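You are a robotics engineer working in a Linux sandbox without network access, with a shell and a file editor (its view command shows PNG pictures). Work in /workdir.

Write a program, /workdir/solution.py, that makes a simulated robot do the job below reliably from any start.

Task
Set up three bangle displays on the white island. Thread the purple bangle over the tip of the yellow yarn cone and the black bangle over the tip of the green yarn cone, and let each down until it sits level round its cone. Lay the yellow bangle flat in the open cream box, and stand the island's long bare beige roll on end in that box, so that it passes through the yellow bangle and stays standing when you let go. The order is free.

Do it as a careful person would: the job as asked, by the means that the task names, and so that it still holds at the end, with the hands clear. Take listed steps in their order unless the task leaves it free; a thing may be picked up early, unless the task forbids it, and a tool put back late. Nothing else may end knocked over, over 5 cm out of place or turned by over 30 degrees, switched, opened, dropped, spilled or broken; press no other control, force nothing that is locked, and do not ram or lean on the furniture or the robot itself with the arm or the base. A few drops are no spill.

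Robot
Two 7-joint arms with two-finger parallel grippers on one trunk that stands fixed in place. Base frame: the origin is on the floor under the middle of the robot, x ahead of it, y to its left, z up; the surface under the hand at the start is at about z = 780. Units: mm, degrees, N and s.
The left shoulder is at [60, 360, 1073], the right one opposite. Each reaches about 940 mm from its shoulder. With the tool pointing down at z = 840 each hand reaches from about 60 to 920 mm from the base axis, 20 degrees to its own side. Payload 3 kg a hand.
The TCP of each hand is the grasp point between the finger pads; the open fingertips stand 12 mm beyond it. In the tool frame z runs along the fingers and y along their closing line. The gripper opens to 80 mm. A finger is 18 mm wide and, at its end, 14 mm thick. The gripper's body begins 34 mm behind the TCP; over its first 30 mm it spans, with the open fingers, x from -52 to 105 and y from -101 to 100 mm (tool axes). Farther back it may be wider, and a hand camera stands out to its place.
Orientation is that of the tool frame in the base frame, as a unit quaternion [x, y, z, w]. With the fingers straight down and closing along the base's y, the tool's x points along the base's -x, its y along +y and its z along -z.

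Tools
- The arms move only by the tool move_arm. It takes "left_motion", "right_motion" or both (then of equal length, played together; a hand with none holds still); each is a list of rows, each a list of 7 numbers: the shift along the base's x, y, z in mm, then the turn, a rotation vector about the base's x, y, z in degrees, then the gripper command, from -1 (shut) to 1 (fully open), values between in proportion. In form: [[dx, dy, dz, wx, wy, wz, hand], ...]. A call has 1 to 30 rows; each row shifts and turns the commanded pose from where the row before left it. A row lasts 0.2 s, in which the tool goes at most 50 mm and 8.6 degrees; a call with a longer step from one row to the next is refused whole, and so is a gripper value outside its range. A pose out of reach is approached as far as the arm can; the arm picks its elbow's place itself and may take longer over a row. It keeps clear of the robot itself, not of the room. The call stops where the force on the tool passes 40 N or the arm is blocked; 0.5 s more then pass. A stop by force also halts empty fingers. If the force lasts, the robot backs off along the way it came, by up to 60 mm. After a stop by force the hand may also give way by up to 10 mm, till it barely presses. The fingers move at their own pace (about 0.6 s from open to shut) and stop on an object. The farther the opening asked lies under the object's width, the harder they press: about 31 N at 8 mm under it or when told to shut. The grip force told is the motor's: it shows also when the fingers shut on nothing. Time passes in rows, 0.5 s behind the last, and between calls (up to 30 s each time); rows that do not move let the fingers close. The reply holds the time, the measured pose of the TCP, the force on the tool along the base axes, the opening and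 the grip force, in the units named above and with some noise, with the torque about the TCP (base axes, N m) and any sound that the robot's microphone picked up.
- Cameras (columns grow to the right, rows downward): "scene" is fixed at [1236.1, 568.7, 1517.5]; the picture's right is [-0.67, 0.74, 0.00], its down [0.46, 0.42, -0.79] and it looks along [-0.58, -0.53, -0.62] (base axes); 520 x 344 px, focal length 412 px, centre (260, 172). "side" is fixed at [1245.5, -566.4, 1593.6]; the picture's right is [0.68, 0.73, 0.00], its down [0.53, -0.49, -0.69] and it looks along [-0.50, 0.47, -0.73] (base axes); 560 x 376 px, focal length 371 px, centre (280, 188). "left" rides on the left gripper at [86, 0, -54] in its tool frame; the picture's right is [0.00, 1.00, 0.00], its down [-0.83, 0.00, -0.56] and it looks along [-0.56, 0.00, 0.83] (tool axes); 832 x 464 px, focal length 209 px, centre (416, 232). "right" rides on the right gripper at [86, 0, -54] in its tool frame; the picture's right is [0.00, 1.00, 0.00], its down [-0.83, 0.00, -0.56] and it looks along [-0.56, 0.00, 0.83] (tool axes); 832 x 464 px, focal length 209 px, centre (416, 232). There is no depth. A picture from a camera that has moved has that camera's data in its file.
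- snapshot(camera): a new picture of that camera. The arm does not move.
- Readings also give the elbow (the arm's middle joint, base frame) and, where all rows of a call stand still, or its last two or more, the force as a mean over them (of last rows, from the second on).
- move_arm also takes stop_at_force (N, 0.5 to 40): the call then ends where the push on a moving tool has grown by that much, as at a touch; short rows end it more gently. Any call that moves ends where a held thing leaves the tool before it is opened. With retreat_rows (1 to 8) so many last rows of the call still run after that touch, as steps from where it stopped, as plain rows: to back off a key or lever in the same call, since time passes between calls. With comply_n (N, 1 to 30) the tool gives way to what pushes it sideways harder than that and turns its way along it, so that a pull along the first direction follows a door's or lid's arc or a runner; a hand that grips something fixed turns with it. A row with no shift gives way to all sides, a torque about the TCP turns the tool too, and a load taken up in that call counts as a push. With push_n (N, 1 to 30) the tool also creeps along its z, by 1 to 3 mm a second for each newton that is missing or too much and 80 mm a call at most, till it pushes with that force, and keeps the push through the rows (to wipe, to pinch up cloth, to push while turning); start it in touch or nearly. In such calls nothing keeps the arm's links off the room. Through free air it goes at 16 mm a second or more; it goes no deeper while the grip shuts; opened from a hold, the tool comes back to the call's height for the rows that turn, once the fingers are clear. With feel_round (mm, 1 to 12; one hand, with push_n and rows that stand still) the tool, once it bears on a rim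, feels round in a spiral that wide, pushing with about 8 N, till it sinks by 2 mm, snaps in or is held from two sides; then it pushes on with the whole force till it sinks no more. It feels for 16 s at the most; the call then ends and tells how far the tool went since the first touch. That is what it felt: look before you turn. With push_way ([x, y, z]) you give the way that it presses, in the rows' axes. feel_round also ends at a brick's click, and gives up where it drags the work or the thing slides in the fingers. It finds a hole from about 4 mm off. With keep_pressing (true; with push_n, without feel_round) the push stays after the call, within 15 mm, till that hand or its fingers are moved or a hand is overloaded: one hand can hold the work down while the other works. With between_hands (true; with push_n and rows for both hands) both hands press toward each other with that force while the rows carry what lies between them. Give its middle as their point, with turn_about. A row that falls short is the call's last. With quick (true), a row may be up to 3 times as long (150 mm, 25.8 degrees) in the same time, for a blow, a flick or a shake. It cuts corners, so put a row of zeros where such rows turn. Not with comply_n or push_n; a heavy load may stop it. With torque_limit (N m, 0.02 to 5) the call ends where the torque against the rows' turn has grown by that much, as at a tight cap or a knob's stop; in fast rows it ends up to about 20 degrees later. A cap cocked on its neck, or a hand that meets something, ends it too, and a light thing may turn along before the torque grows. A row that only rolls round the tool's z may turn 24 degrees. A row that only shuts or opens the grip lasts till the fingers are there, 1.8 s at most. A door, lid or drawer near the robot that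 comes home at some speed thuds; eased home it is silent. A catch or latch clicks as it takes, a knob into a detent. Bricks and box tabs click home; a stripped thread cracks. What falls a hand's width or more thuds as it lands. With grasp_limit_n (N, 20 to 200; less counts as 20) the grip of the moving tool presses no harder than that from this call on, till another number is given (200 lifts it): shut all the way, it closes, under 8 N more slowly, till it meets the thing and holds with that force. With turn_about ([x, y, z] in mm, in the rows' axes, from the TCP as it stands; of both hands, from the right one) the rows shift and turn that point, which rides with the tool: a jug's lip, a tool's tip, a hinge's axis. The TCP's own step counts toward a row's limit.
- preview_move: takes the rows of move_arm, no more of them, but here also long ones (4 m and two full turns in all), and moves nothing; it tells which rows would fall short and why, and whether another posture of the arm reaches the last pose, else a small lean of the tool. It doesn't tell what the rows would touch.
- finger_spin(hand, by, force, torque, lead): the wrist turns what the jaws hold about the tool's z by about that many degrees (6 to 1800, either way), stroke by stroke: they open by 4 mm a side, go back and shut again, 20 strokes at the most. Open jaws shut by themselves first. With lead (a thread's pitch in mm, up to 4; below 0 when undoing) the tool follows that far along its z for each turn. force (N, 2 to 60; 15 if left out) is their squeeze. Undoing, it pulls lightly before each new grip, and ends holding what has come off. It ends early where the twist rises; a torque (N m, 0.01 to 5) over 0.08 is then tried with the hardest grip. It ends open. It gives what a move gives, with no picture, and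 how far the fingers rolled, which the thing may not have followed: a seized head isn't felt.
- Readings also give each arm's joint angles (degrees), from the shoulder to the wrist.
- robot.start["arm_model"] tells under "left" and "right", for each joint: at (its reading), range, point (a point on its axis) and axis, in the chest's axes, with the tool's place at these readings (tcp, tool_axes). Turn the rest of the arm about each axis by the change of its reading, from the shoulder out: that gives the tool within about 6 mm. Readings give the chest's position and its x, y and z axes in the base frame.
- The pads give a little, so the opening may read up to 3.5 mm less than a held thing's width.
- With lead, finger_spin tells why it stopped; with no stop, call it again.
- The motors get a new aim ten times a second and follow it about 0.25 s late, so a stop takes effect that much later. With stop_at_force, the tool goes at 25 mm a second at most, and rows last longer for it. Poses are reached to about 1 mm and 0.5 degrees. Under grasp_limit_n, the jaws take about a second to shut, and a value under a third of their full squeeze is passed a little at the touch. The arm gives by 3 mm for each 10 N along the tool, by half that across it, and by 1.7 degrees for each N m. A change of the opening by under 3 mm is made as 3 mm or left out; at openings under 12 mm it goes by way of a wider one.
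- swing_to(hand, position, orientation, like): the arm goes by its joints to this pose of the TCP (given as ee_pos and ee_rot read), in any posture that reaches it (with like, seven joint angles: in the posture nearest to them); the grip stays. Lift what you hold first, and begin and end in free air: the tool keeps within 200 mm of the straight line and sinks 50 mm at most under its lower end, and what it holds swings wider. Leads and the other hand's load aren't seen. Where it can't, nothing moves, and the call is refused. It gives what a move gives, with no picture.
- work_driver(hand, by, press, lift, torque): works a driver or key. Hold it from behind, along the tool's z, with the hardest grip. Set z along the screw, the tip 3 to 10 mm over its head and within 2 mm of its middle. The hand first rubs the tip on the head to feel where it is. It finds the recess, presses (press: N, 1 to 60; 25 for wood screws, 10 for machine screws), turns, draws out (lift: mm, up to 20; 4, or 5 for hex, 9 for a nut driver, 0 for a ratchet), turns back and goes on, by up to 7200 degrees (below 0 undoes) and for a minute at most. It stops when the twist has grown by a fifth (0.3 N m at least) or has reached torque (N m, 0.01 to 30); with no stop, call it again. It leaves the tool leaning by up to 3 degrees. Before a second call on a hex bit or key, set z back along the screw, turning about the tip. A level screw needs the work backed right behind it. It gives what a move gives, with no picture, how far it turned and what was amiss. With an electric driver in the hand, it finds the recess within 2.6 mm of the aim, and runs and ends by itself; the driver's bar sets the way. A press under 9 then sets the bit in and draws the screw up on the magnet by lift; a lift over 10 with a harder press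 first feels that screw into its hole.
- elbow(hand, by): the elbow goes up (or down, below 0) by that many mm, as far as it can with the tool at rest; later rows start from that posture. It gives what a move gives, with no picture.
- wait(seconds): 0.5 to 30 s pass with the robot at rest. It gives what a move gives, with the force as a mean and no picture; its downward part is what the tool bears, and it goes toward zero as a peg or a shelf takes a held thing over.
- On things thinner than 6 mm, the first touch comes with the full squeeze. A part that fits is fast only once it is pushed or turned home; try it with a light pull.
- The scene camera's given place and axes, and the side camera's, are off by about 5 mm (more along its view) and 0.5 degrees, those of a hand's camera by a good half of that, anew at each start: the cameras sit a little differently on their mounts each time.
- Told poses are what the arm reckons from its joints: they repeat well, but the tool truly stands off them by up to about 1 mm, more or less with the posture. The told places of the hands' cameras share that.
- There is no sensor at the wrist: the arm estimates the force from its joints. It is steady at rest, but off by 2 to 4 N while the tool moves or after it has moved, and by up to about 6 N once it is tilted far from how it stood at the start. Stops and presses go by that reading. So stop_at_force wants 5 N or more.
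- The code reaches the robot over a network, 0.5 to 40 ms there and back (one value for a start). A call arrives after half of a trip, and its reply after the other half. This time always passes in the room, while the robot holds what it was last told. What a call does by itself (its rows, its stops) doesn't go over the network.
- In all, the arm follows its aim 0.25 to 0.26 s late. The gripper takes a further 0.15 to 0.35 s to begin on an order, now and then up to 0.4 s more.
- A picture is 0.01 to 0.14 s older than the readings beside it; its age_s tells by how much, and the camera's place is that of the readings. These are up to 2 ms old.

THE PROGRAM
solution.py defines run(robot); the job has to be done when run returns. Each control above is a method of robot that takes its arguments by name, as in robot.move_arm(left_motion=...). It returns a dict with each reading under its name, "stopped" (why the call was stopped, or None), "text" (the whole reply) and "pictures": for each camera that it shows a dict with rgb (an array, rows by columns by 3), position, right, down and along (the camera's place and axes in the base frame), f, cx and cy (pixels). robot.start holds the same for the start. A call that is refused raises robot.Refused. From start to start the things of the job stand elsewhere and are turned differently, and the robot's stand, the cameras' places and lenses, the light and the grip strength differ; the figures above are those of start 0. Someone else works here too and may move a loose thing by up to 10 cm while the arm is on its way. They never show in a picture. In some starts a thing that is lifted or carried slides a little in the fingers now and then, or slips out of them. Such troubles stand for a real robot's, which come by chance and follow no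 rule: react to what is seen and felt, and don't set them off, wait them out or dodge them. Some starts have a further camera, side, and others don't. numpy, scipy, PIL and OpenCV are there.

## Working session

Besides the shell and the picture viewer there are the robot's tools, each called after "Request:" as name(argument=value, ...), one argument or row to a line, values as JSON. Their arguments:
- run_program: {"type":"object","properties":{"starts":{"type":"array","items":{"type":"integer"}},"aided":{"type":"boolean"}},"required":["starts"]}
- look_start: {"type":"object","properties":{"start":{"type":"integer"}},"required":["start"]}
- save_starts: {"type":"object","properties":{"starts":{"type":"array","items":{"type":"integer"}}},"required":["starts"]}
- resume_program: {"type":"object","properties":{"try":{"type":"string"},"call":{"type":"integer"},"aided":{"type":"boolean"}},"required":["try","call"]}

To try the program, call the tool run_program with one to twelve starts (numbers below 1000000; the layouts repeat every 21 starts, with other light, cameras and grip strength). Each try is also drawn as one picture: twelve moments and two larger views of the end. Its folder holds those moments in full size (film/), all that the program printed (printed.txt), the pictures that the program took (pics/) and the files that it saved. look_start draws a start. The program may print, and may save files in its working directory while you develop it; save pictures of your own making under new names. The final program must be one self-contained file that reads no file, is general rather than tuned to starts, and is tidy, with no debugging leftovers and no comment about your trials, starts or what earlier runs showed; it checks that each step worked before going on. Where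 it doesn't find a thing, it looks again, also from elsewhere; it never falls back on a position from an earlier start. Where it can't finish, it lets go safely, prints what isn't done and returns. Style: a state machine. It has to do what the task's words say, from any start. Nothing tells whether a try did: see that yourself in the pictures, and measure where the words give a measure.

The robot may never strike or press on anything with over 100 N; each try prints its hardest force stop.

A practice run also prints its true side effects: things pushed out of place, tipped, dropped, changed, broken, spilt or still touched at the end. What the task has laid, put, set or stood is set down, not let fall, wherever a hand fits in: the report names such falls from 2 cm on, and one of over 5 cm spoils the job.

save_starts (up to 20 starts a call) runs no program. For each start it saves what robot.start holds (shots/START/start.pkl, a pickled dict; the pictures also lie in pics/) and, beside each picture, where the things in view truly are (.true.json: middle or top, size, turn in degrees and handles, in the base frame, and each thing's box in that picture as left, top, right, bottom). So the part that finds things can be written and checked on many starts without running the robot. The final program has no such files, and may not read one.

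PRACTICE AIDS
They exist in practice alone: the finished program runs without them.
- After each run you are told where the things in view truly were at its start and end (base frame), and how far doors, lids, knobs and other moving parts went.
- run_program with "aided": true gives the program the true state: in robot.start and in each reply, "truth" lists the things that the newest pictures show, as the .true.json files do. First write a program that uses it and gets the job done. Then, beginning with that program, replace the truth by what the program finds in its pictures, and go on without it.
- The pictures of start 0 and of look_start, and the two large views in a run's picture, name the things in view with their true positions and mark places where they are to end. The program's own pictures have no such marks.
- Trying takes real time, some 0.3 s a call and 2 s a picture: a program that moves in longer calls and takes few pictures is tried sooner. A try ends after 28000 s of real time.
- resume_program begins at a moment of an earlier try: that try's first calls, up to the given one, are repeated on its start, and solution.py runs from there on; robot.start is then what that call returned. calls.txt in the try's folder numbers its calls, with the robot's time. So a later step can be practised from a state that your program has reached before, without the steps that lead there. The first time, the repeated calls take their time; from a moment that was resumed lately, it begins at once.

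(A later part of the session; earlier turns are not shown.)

Request:
run_program(
  starts=[313,314,315,316,317,318,319,320,321,322,323,324],
)

```text
start 313: the program ran to its end; ended at 291 s after 197 calls; force stops 0; side effects: none; picture: runs/017_start313/film.png
truly, at the start (base frame, mm): bangle middle [521.0, 456.0, 788.0], turned -15.0 degrees; yarn cone middle [766.0, 322.0, 847.0], turned 1.0 degrees; bangle middle [652.0, -331.0, 788.0], turned 1.0 degrees; yarn cone middle [864.0, -137.0, 847.0], turned 69.0 degrees; bangle middle [499.0, 250.0, 788.0], turned 18.0 degrees; small gift box middle [697.0, -30.0, 802.0], turned 142.0 degrees; bracelet roll middle [561.0, -230.0, 801.0], turned -177.0 degrees; bangle middle [501.0, -350.0, 788.0], turned -90.0 degrees
truly, at the end (base frame, mm): bangle middle [766.0, 320.0, 877.0], turned -64.0 degrees; yarn cone middle [766.0, 320.0, 847.0], turned -2.0 degrees; bangle middle [864.0, -134.0, 878.0], turned -35.0 degrees; yarn cone middle [864.0, -135.0, 847.0], turned 65.0 degrees; bangle middle [691.0, -29.0, 792.0], turned 12.0 degrees; small gift box middle [697.0, -30.0, 802.0], turned 142.0 degrees; bracelet roll middle [690.0, -28.0, 919.0], turned -30.0 degrees; snap press lever middle [888.0, -540.0, 1100.0], turned to -0.0 degrees (shut 0.0, open 48.0)
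truly, parts that move: snap press lever turns from 0 (shut) to 48 (open) degrees: -0 at the start, -0 to -0 on the way, -0 at the end; snap press ram slides from 0 (shut) to 40 (open) mm: -0 at the start, -0 to -0 on the way, -0 at the end; island bracelet drawer slides from 0 (shut) to 336 (open) mm: 0 at the start, 0 to 0 on the way, 0 at the end; island shell drawer slides from 0 (shut) to 336 (open) mm: 0 at the start, 0 to 0 on the way, 0 at the end; island ribbon drawer slides from 0 (shut) to 336 (open) mm: 0 at the start, 0 to 0 on the way, 0 at the end; hat stretcher crank turns from 0 (shut) to 360 (open) degrees: 0 at the start, 0 to 0 on the way, 0 at the end; hat stretcher block slides from -22 (shut) to 0 (open) mm: 0 at the start, 0 to 0 on the way, 0 at the end; hat stretcher nut slides from -1 (shut) to 26 (open) mm: 0 at the start, 0 to 0 on the way, 0 at the end
Done: the purple bangle level round the yellow cone.
Done: the black bangle level round the green cone.
Done: the yellow bangle flat in the box.
Done: the roll on end in the box, through the yellow bangle.

start 314: the program ran to its end; ended at 423 s after 292 calls; force stops 0; side effects: none; picture: runs/017_start314/film.png
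truly, at the start (base frame, mm): bangle middle [750.0, 201.0, 788.0], turned 126.0 degrees; yarn cone middle [874.0, 255.0, 847.0], turned -48.0 degrees; bangle middle [642.0, -262.0, 788.0], turned 2.0 degrees; yarn cone middle [788.0, -214.0, 847.0], turned -156.0 degrees; bangle middle [542.0, 348.0, 788.0], turned -146.0 degrees; small gift box middle [662.0, -143.0, 802.0], turned -171.0 degrees; bracelet roll middle [521.0, 46.0, 801.0], turned -77.0 degrees; bangle middle [523.0, -400.0, 788.0], turned -90.0 degrees; island bracelet drawer middle [616.0, 358.0, 653.0], slid to 0.0 (shut 0.0, open 336.0); sunglasses middle [903.0, -48.0, 804.0], turned -78.0 degrees; bead bracelet middle [976.0, 76.0, 784.0], turned -50.0 degrees
truly, at the end (base frame, mm): bangle middle [874.0, 255.0, 878.0], turned 141.0 degrees; yarn cone middle [874.0, 255.0, 847.0], turned -48.0 degrees; bangle middle [788.0, -214.0, 876.0], turned -111.0 degrees; yarn cone middle [788.0, -214.0, 847.0], turned -156.0 degrees; bangle middle [680.0, -89.0, 792.0], turned 179.0 degrees; small gift box middle [678.0, -88.0, 802.0], turned -171.0 degrees; bracelet roll middle [678.0, -90.0, 919.0], turned -116.0 degrees; snap press lever middle [888.0, -590.0, 1100.0], turned to -0.0 degrees (shut 0.0, open 48.0)
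truly, parts that move: island bracelet drawer slides from 0 (shut) to 336 (open) mm: 0 at the start, 0 to 0 on the way, 0 at the end; snap press ram slides from 0 (shut) to 40 (open) mm: -0 at the start, -0 to -0 on the way, -0 at the end; snap press lever turns from 0 (shut) to 48 (open) degrees: -0 at the start, -0 to -0 on the way, -0 at the end; island shell drawer slides from 0 (shut) to 336 (open) mm: 0 at the start, 0 to 0 on the way, 0 at the end; island ribbon drawer slides from 0 (shut) to 336 (open) mm: 0 at the start, 0 to 0 on the way, 0 at the end; hat stretcher crank turns from 0 (shut) to 360 (open) degrees: 0 at the start, 0 to 0 on the way, 0 at the end; hat stretcher block slides from -22 (shut) to 0 (open) mm: 0 at the start, 0 to 0 on the way, 0 at the end
Setback: the black bangle is not in the right hand.
Setback: the black bangle is not in the right hand.
Done: the purple bangle level round the yellow cone.
Done: the black bangle level round the green cone.
Done: the yellow bangle flat in the box.
Done: the roll on end in the box, through the yellow bangle.

start 315: the program ran to its end; ended at 401 s after 270 calls; force stops 0; side effects: none; picture: runs/017_start315/film.png
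truly, at the start (base frame, mm): bangle middle [768.0, 373.0, 788.0], turned -121.0 degrees; yarn cone middle [837.0, 61.0, 847.0], turned -102.0 degrees; bangle middle [821.0, -458.0, 788.0], turned 64.0 degrees; yarn cone middle [778.0, -323.0, 847.0], turned 38.0 degrees; bangle middle [518.0, -50.0, 788.0], turned 95.0 degrees; small gift box middle [804.0, -147.0, 802.0], turned 91.0 degrees; bracelet roll middle [637.0, -35.0, 801.0], turned 107.0 degrees; bangle middle [615.0, -400.0, 788.0], turned -90.0 degrees; leather tab middle [730.0, -570.0, 782.0], turned -84.0 degrees; snap press lever middle [888.0, -590.0, 1100.0], turned to -0.0 degrees (shut 0.0, open 48.0)
truly, at the end (base frame, mm): bangle middle [838.0, 61.0, 878.0], turned -157.0 degrees; yarn cone middle [838.0, 61.0, 847.0], turned -102.0 degrees; bangle middle [778.0, -323.0, 878.0], turned -41.0 degrees; yarn cone middle [778.0, -323.0, 847.0], turned 38.0 degrees; bangle middle [803.0, -147.0, 792.0], turned 78.0 degrees; small gift box middle [804.0, -147.0, 802.0], turned 91.0 degrees; bracelet roll middle [804.0, -147.0, 919.0], turned 134.0 degrees; snap press lever middle [888.0, -590.0, 1100.0], turned to -0.0 degrees (shut 0.0, open 48.0)
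truly, parts that move: snap press lever turns from 0 (shut) to 48 (open) degrees: -0 at the start, -0 to -0 on the way, -0 at the end; snap press ram slides from 0 (shut) to 40 (open) mm: -0 at the start, -0 to -0 on the way, -0 at the end; island bracelet drawer slides from 0 (shut) to 336 (open) mm: 0 at the start, 0 to 0 on the way, 0 at the end; island shell drawer slides from 0 (shut) to 336 (open) mm: 0 at the start, 0 to 0 on the way, 0 at the end; hat stretcher crank turns from 0 (shut) to 360 (open) degrees: 0 at the start, 0 to 0 on the way, 0 at the end; hat stretcher block slides from -22 (shut) to 0 (open) mm: 0 at the start, 0 to 0 on the way, 0 at the end; island ribbon drawer slides from 0 (shut) to 336 (open) mm: 0 at the start, 0 to 0 on the way, 0 at the end
Setback: the roll is not in the right hand.
Done: the purple bangle level round the yellow cone.
Done: the black bangle level round the green cone.
Done: the yellow bangle flat in the box.
Done: the roll on end in the box, through the yellow bangle.

start 316: the program ran to its end; ended at 269 s after 194 calls; force stops 0; side effects: none; picture: runs/017_start316/film.png
truly, at the start (base frame, mm): bangle middle [879.0, 341.0, 788.0], turned 30.0 degrees; yarn cone middle [859.0, -2.0, 847.0], turned 136.0 degrees; bangle middle [914.0, -408.0, 788.0], turned 104.0 degrees; yarn cone middle [711.0, -244.0, 847.0], turned 115.0 degrees; bangle middle [789.0, 135.0, 788.0], turned -108.0 degrees; small gift box middle [717.0, -43.0, 802.0], turned -21.0 degrees; bracelet roll middle [519.0, -148.0, 801.0], turned 65.0 degrees; bangle middle [628.0, -400.0, 788.0], turned -90.0 degrees
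truly, at the end (base frame, mm): bangle middle [859.0, -2.0, 878.0], turned -5.0 degrees; yarn cone middle [859.0, -2.0, 847.0], turned 136.0 degrees; bangle middle [711.0, -245.0, 878.0], turned 45.0 degrees; yarn cone middle [711.0, -245.0, 847.0], turned 115.0 degrees; bangle middle [717.0, -42.0, 792.0], turned -107.0 degrees; small gift box middle [717.0, -43.0, 802.0], turned -21.0 degrees; bracelet roll middle [718.0, -42.0, 919.0], turned 115.0 degrees; snap press lever middle [888.0, -590.0, 1100.0], turned to -0.0 degrees (shut 0.0, open 48.0)
truly, parts that move: snap press lever turns from 0 (shut) to 48 (open) degrees: -0 at the start, -0 to -0 on the way, -0 at the end; snap press ram slides from 0 (shut) to 40 (open) mm: -0 at the start, -0 to -0 on the way, -0 at the end; island bracelet drawer slides from 0 (shut) to 336 (open) mm: 0 at the start, 0 to 0 on the way, 0 at the end; hat stretcher crank turns from 0 (shut) to 360 (open) degrees: 0 at the start, 0 to 0 on the way, 0 at the end; island shell drawer slides from 0 (shut) to 336 (open) mm: 0 at the start, 0 to 0 on the way, 0 at the end; hat stretcher block slides from -22 (shut) to 0 (open) mm: 0 at the start, 0 to 0 on the way, 0 at the end; hat stretcher nut slides from -1 (shut) to 26 (open) mm: 0 at the start, 0 to 0 on the way, 0 at the end
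Done: the purple bangle level round the yellow cone.
Done: the black bangle level round the green cone.
Done: the yellow bangle flat in the box.
Done: the roll on end in the box, through the yellow bangle.

start 317: the program ran to its end; ended at 388 s after 253 calls; force stops 0; side effects: none; picture: runs/017_start317/film.png
truly, at the start (base frame, mm): bangle middle [644.0, 268.0, 788.0], turned -34.0 degrees; yarn cone middle [915.0, 216.0, 847.0], turned 154.0 degrees; bangle middle [748.0, -354.0, 788.0], turned -119.0 degrees; yarn cone middle [742.0, -197.0, 847.0], turned -148.0 degrees; bangle middle [696.0, 90.0, 788.0], turned -139.0 degrees; small gift box middle [635.0, -55.0, 802.0], turned -90.0 degrees; bracelet roll middle [517.0, -141.0, 801.0], turned -102.0 degrees; bangle middle [538.0, -400.0, 788.0], turned -90.0 degrees; leather tab middle [730.0, -570.0, 782.0], turned -84.0 degrees; snap press lever middle [888.0, -590.0, 1100.0], turned to -0.0 degrees (shut 0.0, open 48.0); leather tab middle [775.0, -570.0, 782.0], turned -90.0 degrees; island ribbon drawer middle [616.0, -468.0, 653.0], slid to 0.0 (shut 0.0, open 336.0)
truly, at the end (base frame, mm): bangle middle [915.0, 216.0, 876.0], turned -71.0 degrees; yarn cone middle [915.0, 216.0, 847.0], turned 154.0 degrees; bangle middle [742.0, -197.0, 878.0], turned -84.0 degrees; yarn cone middle [742.0, -197.0, 847.0], turned -148.0 degrees; bangle middle [627.0, -145.0, 792.0], turned 14.0 degrees; small gift box middle [628.0, -146.0, 802.0], turned -90.0 degrees; bracelet roll middle [630.0, -145.0, 919.0], turned 89.0 degrees; snap press lever middle [888.0, -590.0, 1100.0], turned to -0.0 degrees (shut 0.0, open 48.0)
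truly, parts that move: snap press lever turns from 0 (shut) to 48 (open) degrees: -0 at the start, -0 to -0 on the way, -0 at the end; island ribbon drawer slides from 0 (shut) to 336 (open) mm: 0 at the start, 0 to 0 on the way, 0 at the end; snap press ram slides from 0 (shut) to 40 (open) mm: -0 at the start, -0 to -0 on the way, -0 at the end; island bracelet drawer slides from 0 (shut) to 336 (open) mm: 0 at the start, 0 to 0 on the way, 0 at the end; island shell drawer slides from 0 (shut) to 336 (open) mm: 0 at the start, 0 to 0 on the way, 0 at the end; hat stretcher crank turns from 0 (shut) to 360 (open) degrees: 0 at the start, 0 to 0 on the way, 0 at the end
Setback: the box is not where it was.
Done: the purple bangle level round the yellow cone.
Done: the black bangle level round the green cone.
Done: the yellow bangle flat in the box.
Done: the roll on end in the box, through the yellow bangle.

start 318: the program ran to its end; ended at 277 s after 199 calls; force stops 0; side effects: none; picture: runs/017_start318/film.png
truly, at the start (base frame, mm): bangle middle [680.0, 394.0, 788.0], turned -95.0 degrees; yarn cone middle [668.0, 95.0, 847.0], turned -178.0 degrees; bangle middle [608.0, -545.0, 788.0], turned -75.0 degrees; yarn cone middle [759.0, -84.0, 847.0], turned -48.0 degrees; bangle middle [731.0, 207.0, 788.0], turned 23.0 degrees; small gift box middle [781.0, 43.0, 802.0], turned 95.0 degrees; bracelet roll middle [509.0, -100.0, 801.0], turned -90.0 degrees; bangle middle [529.0, -400.0, 788.0], turned -90.0 degrees; snap press lever middle [888.0, -590.0, 1100.0], turned to -0.0 degrees (shut 0.0, open 48.0); earring holder middle [948.0, -210.0, 800.0], turned -100.0 degrees
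truly, at the end (base frame, mm): bangle middle [668.0, 95.0, 878.0], turned -127.0 degrees; yarn cone middle [668.0, 95.0, 847.0], turned -177.0 degrees; bangle middle [759.0, -84.0, 878.0], turned -10.0 degrees; yarn cone middle [759.0, -84.0, 847.0], turned -48.0 degrees; bangle middle [780.0, 43.0, 792.0], turned 83.0 degrees; small gift box middle [781.0, 43.0, 802.0], turned 95.0 degrees; bracelet roll middle [780.0, 41.0, 919.0], turned -163.0 degrees; snap press lever middle [888.0, -590.0, 1100.0], turned to -0.0 degrees (shut 0.0, open 48.0)
truly, parts that move: snap press lever turns from 0 (shut) to 48 (open) degrees: -0 at the start, -0 to -0 on the way, -0 at the end; snap press ram slides from 0 (shut) to 40 (open) mm: -0 at the start, -0 to -0 on the way, -0 at the end; island bracelet drawer slides from 0 (shut) to 336 (open) mm: 0 at the start, 0 to 0 on the way, 0 at the end; island shell drawer slides from 0 (shut) to 336 (open) mm: 0 at the start, 0 to 0 on the way, 0 at the end; island ribbon drawer slides from 0 (shut) to 336 (open) mm: 0 at the start, 0 to 0 on the way, 0 at the end; hat stretcher crank turns from 0 (shut) to 360 (open) degrees: 0 at the start, 0 to 0 on the way, 0 at the end
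Done: the purple bangle level round the yellow cone.
Done: the black bangle level round the green cone.
Done: the yellow bangle flat in the box.
Done: the roll on end in the box, through the yellow bangle.

start 319: the program ran to its end; ended at 285 s after 197 calls; force stops 0; side effects: none; picture: runs/017_start319/film.png
truly, at the start (base frame, mm): bangle middle [668.0, 462.0, 788.0], turned 159.0 degrees; yarn cone middle [833.0, 14.0, 847.0], turned 22.0 degrees; bangle middle [858.0, -336.0, 788.0], turned 24.0 degrees; yarn cone middle [662.0, -153.0, 847.0], turned 44.0 degrees; bangle middle [645.0, 147.0, 788.0], turned -40.0 degrees; small gift box middle [692.0, -15.0, 802.0], turned 104.0 degrees; bracelet roll middle [550.0, -50.0, 801.0], turned -90.0 degrees; bangle middle [570.0, -350.0, 788.0], turned -90.0 degrees
truly, at the end (base frame, mm): bangle middle [833.0, 14.0, 876.0], turned 97.0 degrees; yarn cone middle [833.0, 14.0, 847.0], turned 22.0 degrees; bangle middle [662.0, -153.0, 879.0], turned -4.0 degrees; yarn cone middle [662.0, -152.0, 847.0], turned 43.0 degrees; bangle middle [693.0, -13.0, 792.0], turned -43.0 degrees; small gift box middle [692.0, -15.0, 802.0], turned 104.0 degrees; bracelet roll middle [690.0, -16.0, 919.0], turned 26.0 degrees
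truly, parts that move: snap press lever turns from 0 (shut) to 48 (open) degrees: -0 at the start, -0 to -0 on the way, -0 at the end; snap press ram slides from 0 (shut) to 40 (open) mm: -0 at the start, -0 to -0 on the way, -0 at the end; island bracelet drawer slides from 0 (shut) to 336 (open) mm: 0 at the start, 0 to 0 on the way, 0 at the end; island shell drawer slides from 0 (shut) to 336 (open) mm: 0 at the start, 0 to 0 on the way, 0 at the end; hat stretcher crank turns from 0 (shut) to 360 (open) degrees: 0 at the start, 0 to 0 on the way, 0 at the end; hat stretcher block slides from -22 (shut) to 0 (open) mm: 0 at the start, 0 to 0 on the way, 0 at the end; island ribbon drawer slides from 0 (shut) to 336 (open) mm: 0 at the start, 0 to 0 on the way, 0 at the end
Done: the purple bangle level round the yellow cone.
Done: the black bangle level round the green cone.
Done: the yellow bangle flat in the box.
Done: the roll on end in the box, through the yellow bangle.

start 320: the program ran to its end; ended at 303 s after 209 calls; force stops 0; side effects: none; picture: runs/017_start320/film.png
truly, at the start (base frame, mm): bangle middle [804.0, 259.0, 788.0], turned -73.0 degrees; yarn cone middle [788.0, -8.0, 847.0], turned 179.0 degrees; bangle middle [735.0, -445.0, 788.0], turned 41.0 degrees; yarn cone middle [856.0, -113.0, 847.0], turned 84.0 degrees; bangle middle [506.0, 290.0, 788.0], turned -115.0 degrees; small gift box middle [660.0, -66.0, 802.0], turned 11.0 degrees; bracelet roll middle [507.0, -56.0, 801.0], turned -75.0 degrees; bangle middle [580.0, -359.0, 788.0], turned -90.0 degrees
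truly, at the end (base frame, mm): bangle middle [788.0, -8.0, 877.0], turned -133.0 degrees; yarn cone middle [788.0, -8.0, 847.0], turned 180.0 degrees; bangle middle [856.0, -113.0, 877.0], turned 176.0 degrees; yarn cone middle [856.0, -113.0, 847.0], turned 84.0 degrees; bangle middle [649.0, 14.0, 792.0], turned -87.0 degrees; small gift box middle [649.0, 14.0, 802.0], turned 12.0 degrees; bracelet roll middle [648.0, 15.0, 919.0], turned 180.0 degrees; snap press lever middle [888.0, -590.0, 1100.0], turned to -0.0 degrees (shut 0.0, open 48.0)
truly, parts that move: snap press lever turns from 0 (shut) to 48 (open) degrees: -0 at the start, -0 to -0 on the way, -0 at the end; snap press ram slides from 0 (shut) to 40 (open) mm: -0 at the start, -0 to -0 on the way, -0 at the end; island bracelet drawer slides from 0 (shut) to 336 (open) mm: 0 at the start, 0 to 0 on the way, 0 at the end; island shell drawer slides from 0 (shut) to 336 (open) mm: 0 at the start, 0 to 0 on the way, 0 at the end; hat stretcher crank turns from 0 (shut) to 360 (open) degrees: 0 at the start, 0 to 0 on the way, 0 at the end; island ribbon drawer slides from 0 (shut) to 336 (open) mm: 0 at the start, 0 to 0 on the way, 0 at the end
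Done: the purple bangle level round the yellow cone.
Done: the black bangle level round the green cone.
Done: the yellow bangle flat in the box.
Done: the roll on end in the box, through the yellow bangle.

start 321: the program ran to its end; ended at 299 s after 205 calls; force stops 0; side effects: none; picture: runs/017_start321/film.png
truly, at the start (base frame, mm): bangle middle [684.0, 309.0, 788.0], turned 151.0 degrees; yarn cone middle [780.0, 194.0, 847.0], turned 87.0 degrees; bangle middle [790.0, -428.0, 788.0], turned 80.0 degrees; yarn cone middle [920.0, -412.0, 847.0], turned -50.0 degrees; bangle middle [654.0, 129.0, 788.0], turned 20.0 degrees; small gift box middle [671.0, -208.0, 802.0], turned -28.0 degrees; bracelet roll middle [573.0, -16.0, 801.0], turned 175.0 degrees; bangle middle [490.0, -400.0, 788.0], turned -90.0 degrees; leather tab middle [730.0, -570.0, 782.0], turned -84.0 degrees; snap press lever middle [888.0, -590.0, 1100.0], turned to -0.0 degrees (shut 0.0, open 48.0); leather tab middle [775.0, -570.0, 782.0], turned -90.0 degrees; island ribbon drawer middle [616.0, -468.0, 653.0], slid to 0.0 (shut 0.0, open 336.0); sunglasses middle [870.0, -48.0, 804.0], turned -78.0 degrees
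truly, at the end (base frame, mm): bangle middle [780.0, 194.0, 878.0], turned 156.0 degrees; yarn cone middle [780.0, 194.0, 847.0], turned 87.0 degrees; bangle middle [920.0, -412.0, 878.0], turned 96.0 degrees; yarn cone middle [920.0, -412.0, 847.0], turned -50.0 degrees; bangle middle [671.0, -208.0, 792.0], turned -100.0 degrees; small gift box middle [671.0, -208.0, 802.0], turned -28.0 degrees; bracelet roll middle [672.0, -205.0, 919.0], turned -116.0 degrees; snap press lever middle [888.0, -590.0, 1100.0], turned to -0.0 degrees (shut 0.0, open 48.0)
truly, parts that move: snap press lever turns from 0 (shut) to 48 (open) degrees: -0 at the start, -0 to -0 on the way, -0 at the end; island ribbon drawer slides from 0 (shut) to 336 (open) mm: 0 at the start, 0 to 0 on the way, 0 at the end; snap press ram slides from 0 (shut) to 40 (open) mm: -0 at the start, -0 to -0 on the way, -0 at the end; island bracelet drawer slides from 0 (shut) to 336 (open) mm: 0 at the start, 0 to 0 on the way, 0 at the end; island shell drawer slides from 0 (shut) to 336 (open) mm: 0 at the start, 0 to 0 on the way, 0 at the end; hat stretcher crank turns from 0 (shut) to 360 (open) degrees: 0 at the start, 0 to 0 on the way, 0 at the end; hat stretcher block slides from -22 (shut) to 0 (open) mm: 0 at the start, 0 to 0 on the way, 0 at the end; hat stretcher nut slides from -1 (shut) to 26 (open) mm: 0 at the start, 0 to 0 on the way, 0 at the end
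Done: the purple bangle level round the yellow cone.
Done: the black bangle level round the green cone.
Done: the yellow bangle flat in the box.
Done: the roll on end in the box, through the yellow bangle.

start 322: the program ran to its end; ended at 302 s after 204 calls; force stops 0; side effects: none; picture: runs/017_start322/film.png
truly, at the start (base frame, mm): bangle middle [684.0, 97.0, 788.0], turned 71.0 degrees; yarn cone middle [802.0, -144.0, 847.0], turned -164.0 degrees; bangle middle [661.0, -305.0, 788.0], turned 116.0 degrees; yarn cone middle [861.0, -428.0, 847.0], turned 15.0 degrees; bangle middle [612.0, 210.0, 788.0], turned 8.0 degrees; small gift box middle [852.0, 11.0, 802.0], turned -9.0 degrees; bracelet roll middle [565.0, -150.0, 801.0], turned -90.0 degrees; bangle middle [585.0, -450.0, 788.0], turned -90.0 degrees
truly, at the end (base frame, mm): bangle middle [802.0, -144.0, 878.0], turned -21.0 degrees; yarn cone middle [802.0, -144.0, 847.0], turned -165.0 degrees; bangle middle [861.0, -428.0, 878.0], turned 55.0 degrees; yarn cone middle [861.0, -428.0, 847.0], turned 14.0 degrees; bangle middle [853.0, 10.0, 792.0], turned -99.0 degrees; small gift box middle [852.0, 11.0, 802.0], turned -9.0 degrees; bracelet roll middle [855.0, 11.0, 919.0], turned 53.0 degrees
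truly, parts that move: snap press lever turns from 0 (shut) to 48 (open) degrees: -0 at the start, -0 to -0 on the way, -0 at the end; snap press ram slides from 0 (shut) to 40 (open) mm: -0 at the start, -0 to -0 on the way, -0 at the end; island bracelet drawer slides from 0 (shut) to 336 (open) mm: 0 at the start, 0 to 0 on the way, 0 at the end; island shell drawer slides from 0 (shut) to 336 (open) mm: 0 at the start, 0 to 0 on the way, 0 at the end; hat stretcher crank turns from 0 (shut) to 360 (open) degrees: 0 at the start, 0 to 0 on the way, 0 at the end; island ribbon drawer slides from 0 (shut) to 336 (open) mm: 0 at the start, 0 to 0 on the way, 0 at the end; hat stretcher nut slides from -1 (shut) to 26 (open) mm: 0 at the start, 0 to 0 on the way, 0 at the end; hat stretcher block slides from -22 (shut) to 0 (open) mm: 0 at the start, 0 to 0 on the way, 0 at the end
Done: the purple bangle level round the yellow cone.
Done: the black bangle level round the green cone.
Done: the yellow bangle flat in the box.
Done: the roll on end in the box, through the yellow bangle.

start 323: the program ran to its end; ended at 269 s after 191 calls; force stops 0; side effects: none; picture: runs/017_start323/film.png
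truly, at the start (base frame, mm): bangle middle [834.0, 393.0, 788.0], turned 23.0 degrees; yarn cone middle [873.0, 238.0, 847.0], turned -170.0 degrees; bangle middle [618.0, -304.0, 788.0], turned -86.0 degrees; yarn cone middle [816.0, -308.0, 847.0], turned -102.0 degrees; bangle middle [710.0, 318.0, 788.0], turned 154.0 degrees; small gift box middle [809.0, 52.0, 802.0], turned -165.0 degrees; bracelet roll middle [522.0, -194.0, 801.0], turned 91.0 degrees; bangle middle [546.0, -400.0, 788.0], turned -90.0 degrees
truly, at the end (base frame, mm): bangle middle [873.0, 238.0, 878.0], turned 22.0 degrees; yarn cone middle [873.0, 238.0, 847.0], turned -170.0 degrees; bangle middle [816.0, -308.0, 876.0], turned -26.0 degrees; yarn cone middle [816.0, -308.0, 847.0], turned -101.0 degrees; bangle middle [811.0, 52.0, 792.0], turned 142.0 degrees; small gift box middle [809.0, 52.0, 802.0], turned -165.0 degrees; bracelet roll middle [811.0, 52.0, 919.0], turned -49.0 degrees; snap press lever middle [888.0, -590.0, 1100.0], turned to -0.0 degrees (shut 0.0, open 48.0)
truly, parts that move: snap press lever turns from 0 (shut) to 48 (open) degrees: -0 at the start, -0 to -0 on the way, -0 at the end; snap press ram slides from 0 (shut) to 40 (open) mm: -0 at the start, -0 to -0 on the way, -0 at the end; island bracelet drawer slides from 0 (shut) to 336 (open) mm: 0 at the start, 0 to 0 on the way, 0 at the end; island shell drawer slides from 0 (shut) to 336 (open) mm: 0 at the start, 0 to 0 on the way, 0 at the end; hat stretcher crank turns from 0 (shut) to 360 (open) degrees: 0 at the start, 0 to 0 on the way, 0 at the end; island ribbon drawer slides from 0 (shut) to 336 (open) mm: 0 at the start, 0 to 0 on the way, 0 at the end; hat stretcher block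 slides from -22 (shut) to 0 (open) mm: 0 at the start, 0 to 0 on the way, 0 at the end; hat stretcher nut slides from -1 (shut) to 26 (open) mm: 0 at the start, 0 to 0 on the way, 0 at the end
Done: the purple bangle level round the yellow cone.
Done: the black bangle level round the green cone.
Done: the yellow bangle flat in the box.
Done: the roll on end in the box, through the yellow bangle.

start 324: the program ran to its end; ended at 294 s after 206 calls; force stops 0; side effects: none; picture: runs/017_start324/film.png
truly, at the start (base frame, mm): bangle middle [719.0, 230.0, 788.0], turned 57.0 degrees; yarn cone middle [839.0, 223.0, 847.0], turned 146.0 degrees; bangle middle [627.0, -202.0, 788.0], turned -26.0 degrees; yarn cone middle [682.0, -379.0, 847.0], turned -69.0 degrees; bangle middle [525.0, 345.0, 788.0], turned 92.0 degrees; small gift box middle [789.0, -6.0, 802.0], turned 159.0 degrees; bracelet roll middle [540.0, 18.0, 801.0], turned -141.0 degrees; bangle middle [580.0, -310.0, 788.0], turned -90.0 degrees; snap press lever middle [888.0, -540.0, 1100.0], turned to -0.0 degrees (shut 0.0, open 48.0); leather tab middle [730.0, -520.0, 782.0], turned -84.0 degrees
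truly, at the end (base frame, mm): bangle middle [839.0, 224.0, 877.0], turned 68.0 degrees; yarn cone middle [839.0, 224.0, 847.0], turned 145.0 degrees; bangle middle [682.0, -379.0, 878.0], turned -51.0 degrees; yarn cone middle [682.0, -379.0, 847.0], turned -70.0 degrees; bangle middle [791.0, -6.0, 792.0], turned -44.0 degrees; small gift box middle [789.0, -6.0, 802.0], turned 159.0 degrees; bracelet roll middle [789.0, -2.0, 919.0], turned -136.0 degrees; snap press lever middle [888.0, -540.0, 1100.0], turned to -0.0 degrees (shut 0.0, open 48.0)
truly, parts that move: snap press lever turns from 0 (shut) to 48 (open) degrees: -0 at the start, -0 to -0 on the way, -0 at the end; snap press ram slides from 0 (shut) to 40 (open) mm: -0 at the start, -0 to -0 on the way, -0 at the end; island bracelet drawer slides from 0 (shut) to 336 (open) mm: 0 at the start, 0 to 0 on the way, 0 at the end; island shell drawer slides from 0 (shut) to 336 (open) mm: 0 at the start, 0 to 0 on the way, 0 at the end; island ribbon drawer slides from 0 (shut) to 336 (open) mm: 0 at the start, 0 to 0 on the way, 0 at the end; hat stretcher crank turns from 0 (shut) to 360 (open) degrees: 0 at the start, 0 to 0 on the way, 0 at the end
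Done: the purple bangle level round the yellow cone.
Done: the black bangle level round the green cone.
Done: the yellow bangle flat in the box.
Done: the roll on end in the box, through the yellow bangle.
```

```bash
cd /workdir; ls runs/017_start314/film; python3 - <<'E'
import cv2,glob,numpy as np
ims=[]
for d in sorted(glob.glob('runs/017_start*')):
    f=sorted(glob.glob(d+'/pics/*scene.png'))[-1]
    im=cv2.imread(f); im=cv2.resize(im,(520,344))[40:290,60:460]; im=cv2.resize(im,None,fx=1.1,fy=1.1,interpolation=cv2.INTER_CUBIC)
    cv2.putText(im,d[-3:],(5,20),0,.7,(0,0,255),2); ims.append(im)
cv2.imwrite('v/ends.png',np.vstack([np.hstack(ims[i:i+4]) for i in (0,4,8)]))
E
```

```text
00_0s.png
01_27s.png
02_51s.png
03_75s.png
04_103s.png
05_133s.png
06_153s.png
07_196s.png
08_234s.png
09_292s.png
10_376s.png
11_423s.png
```

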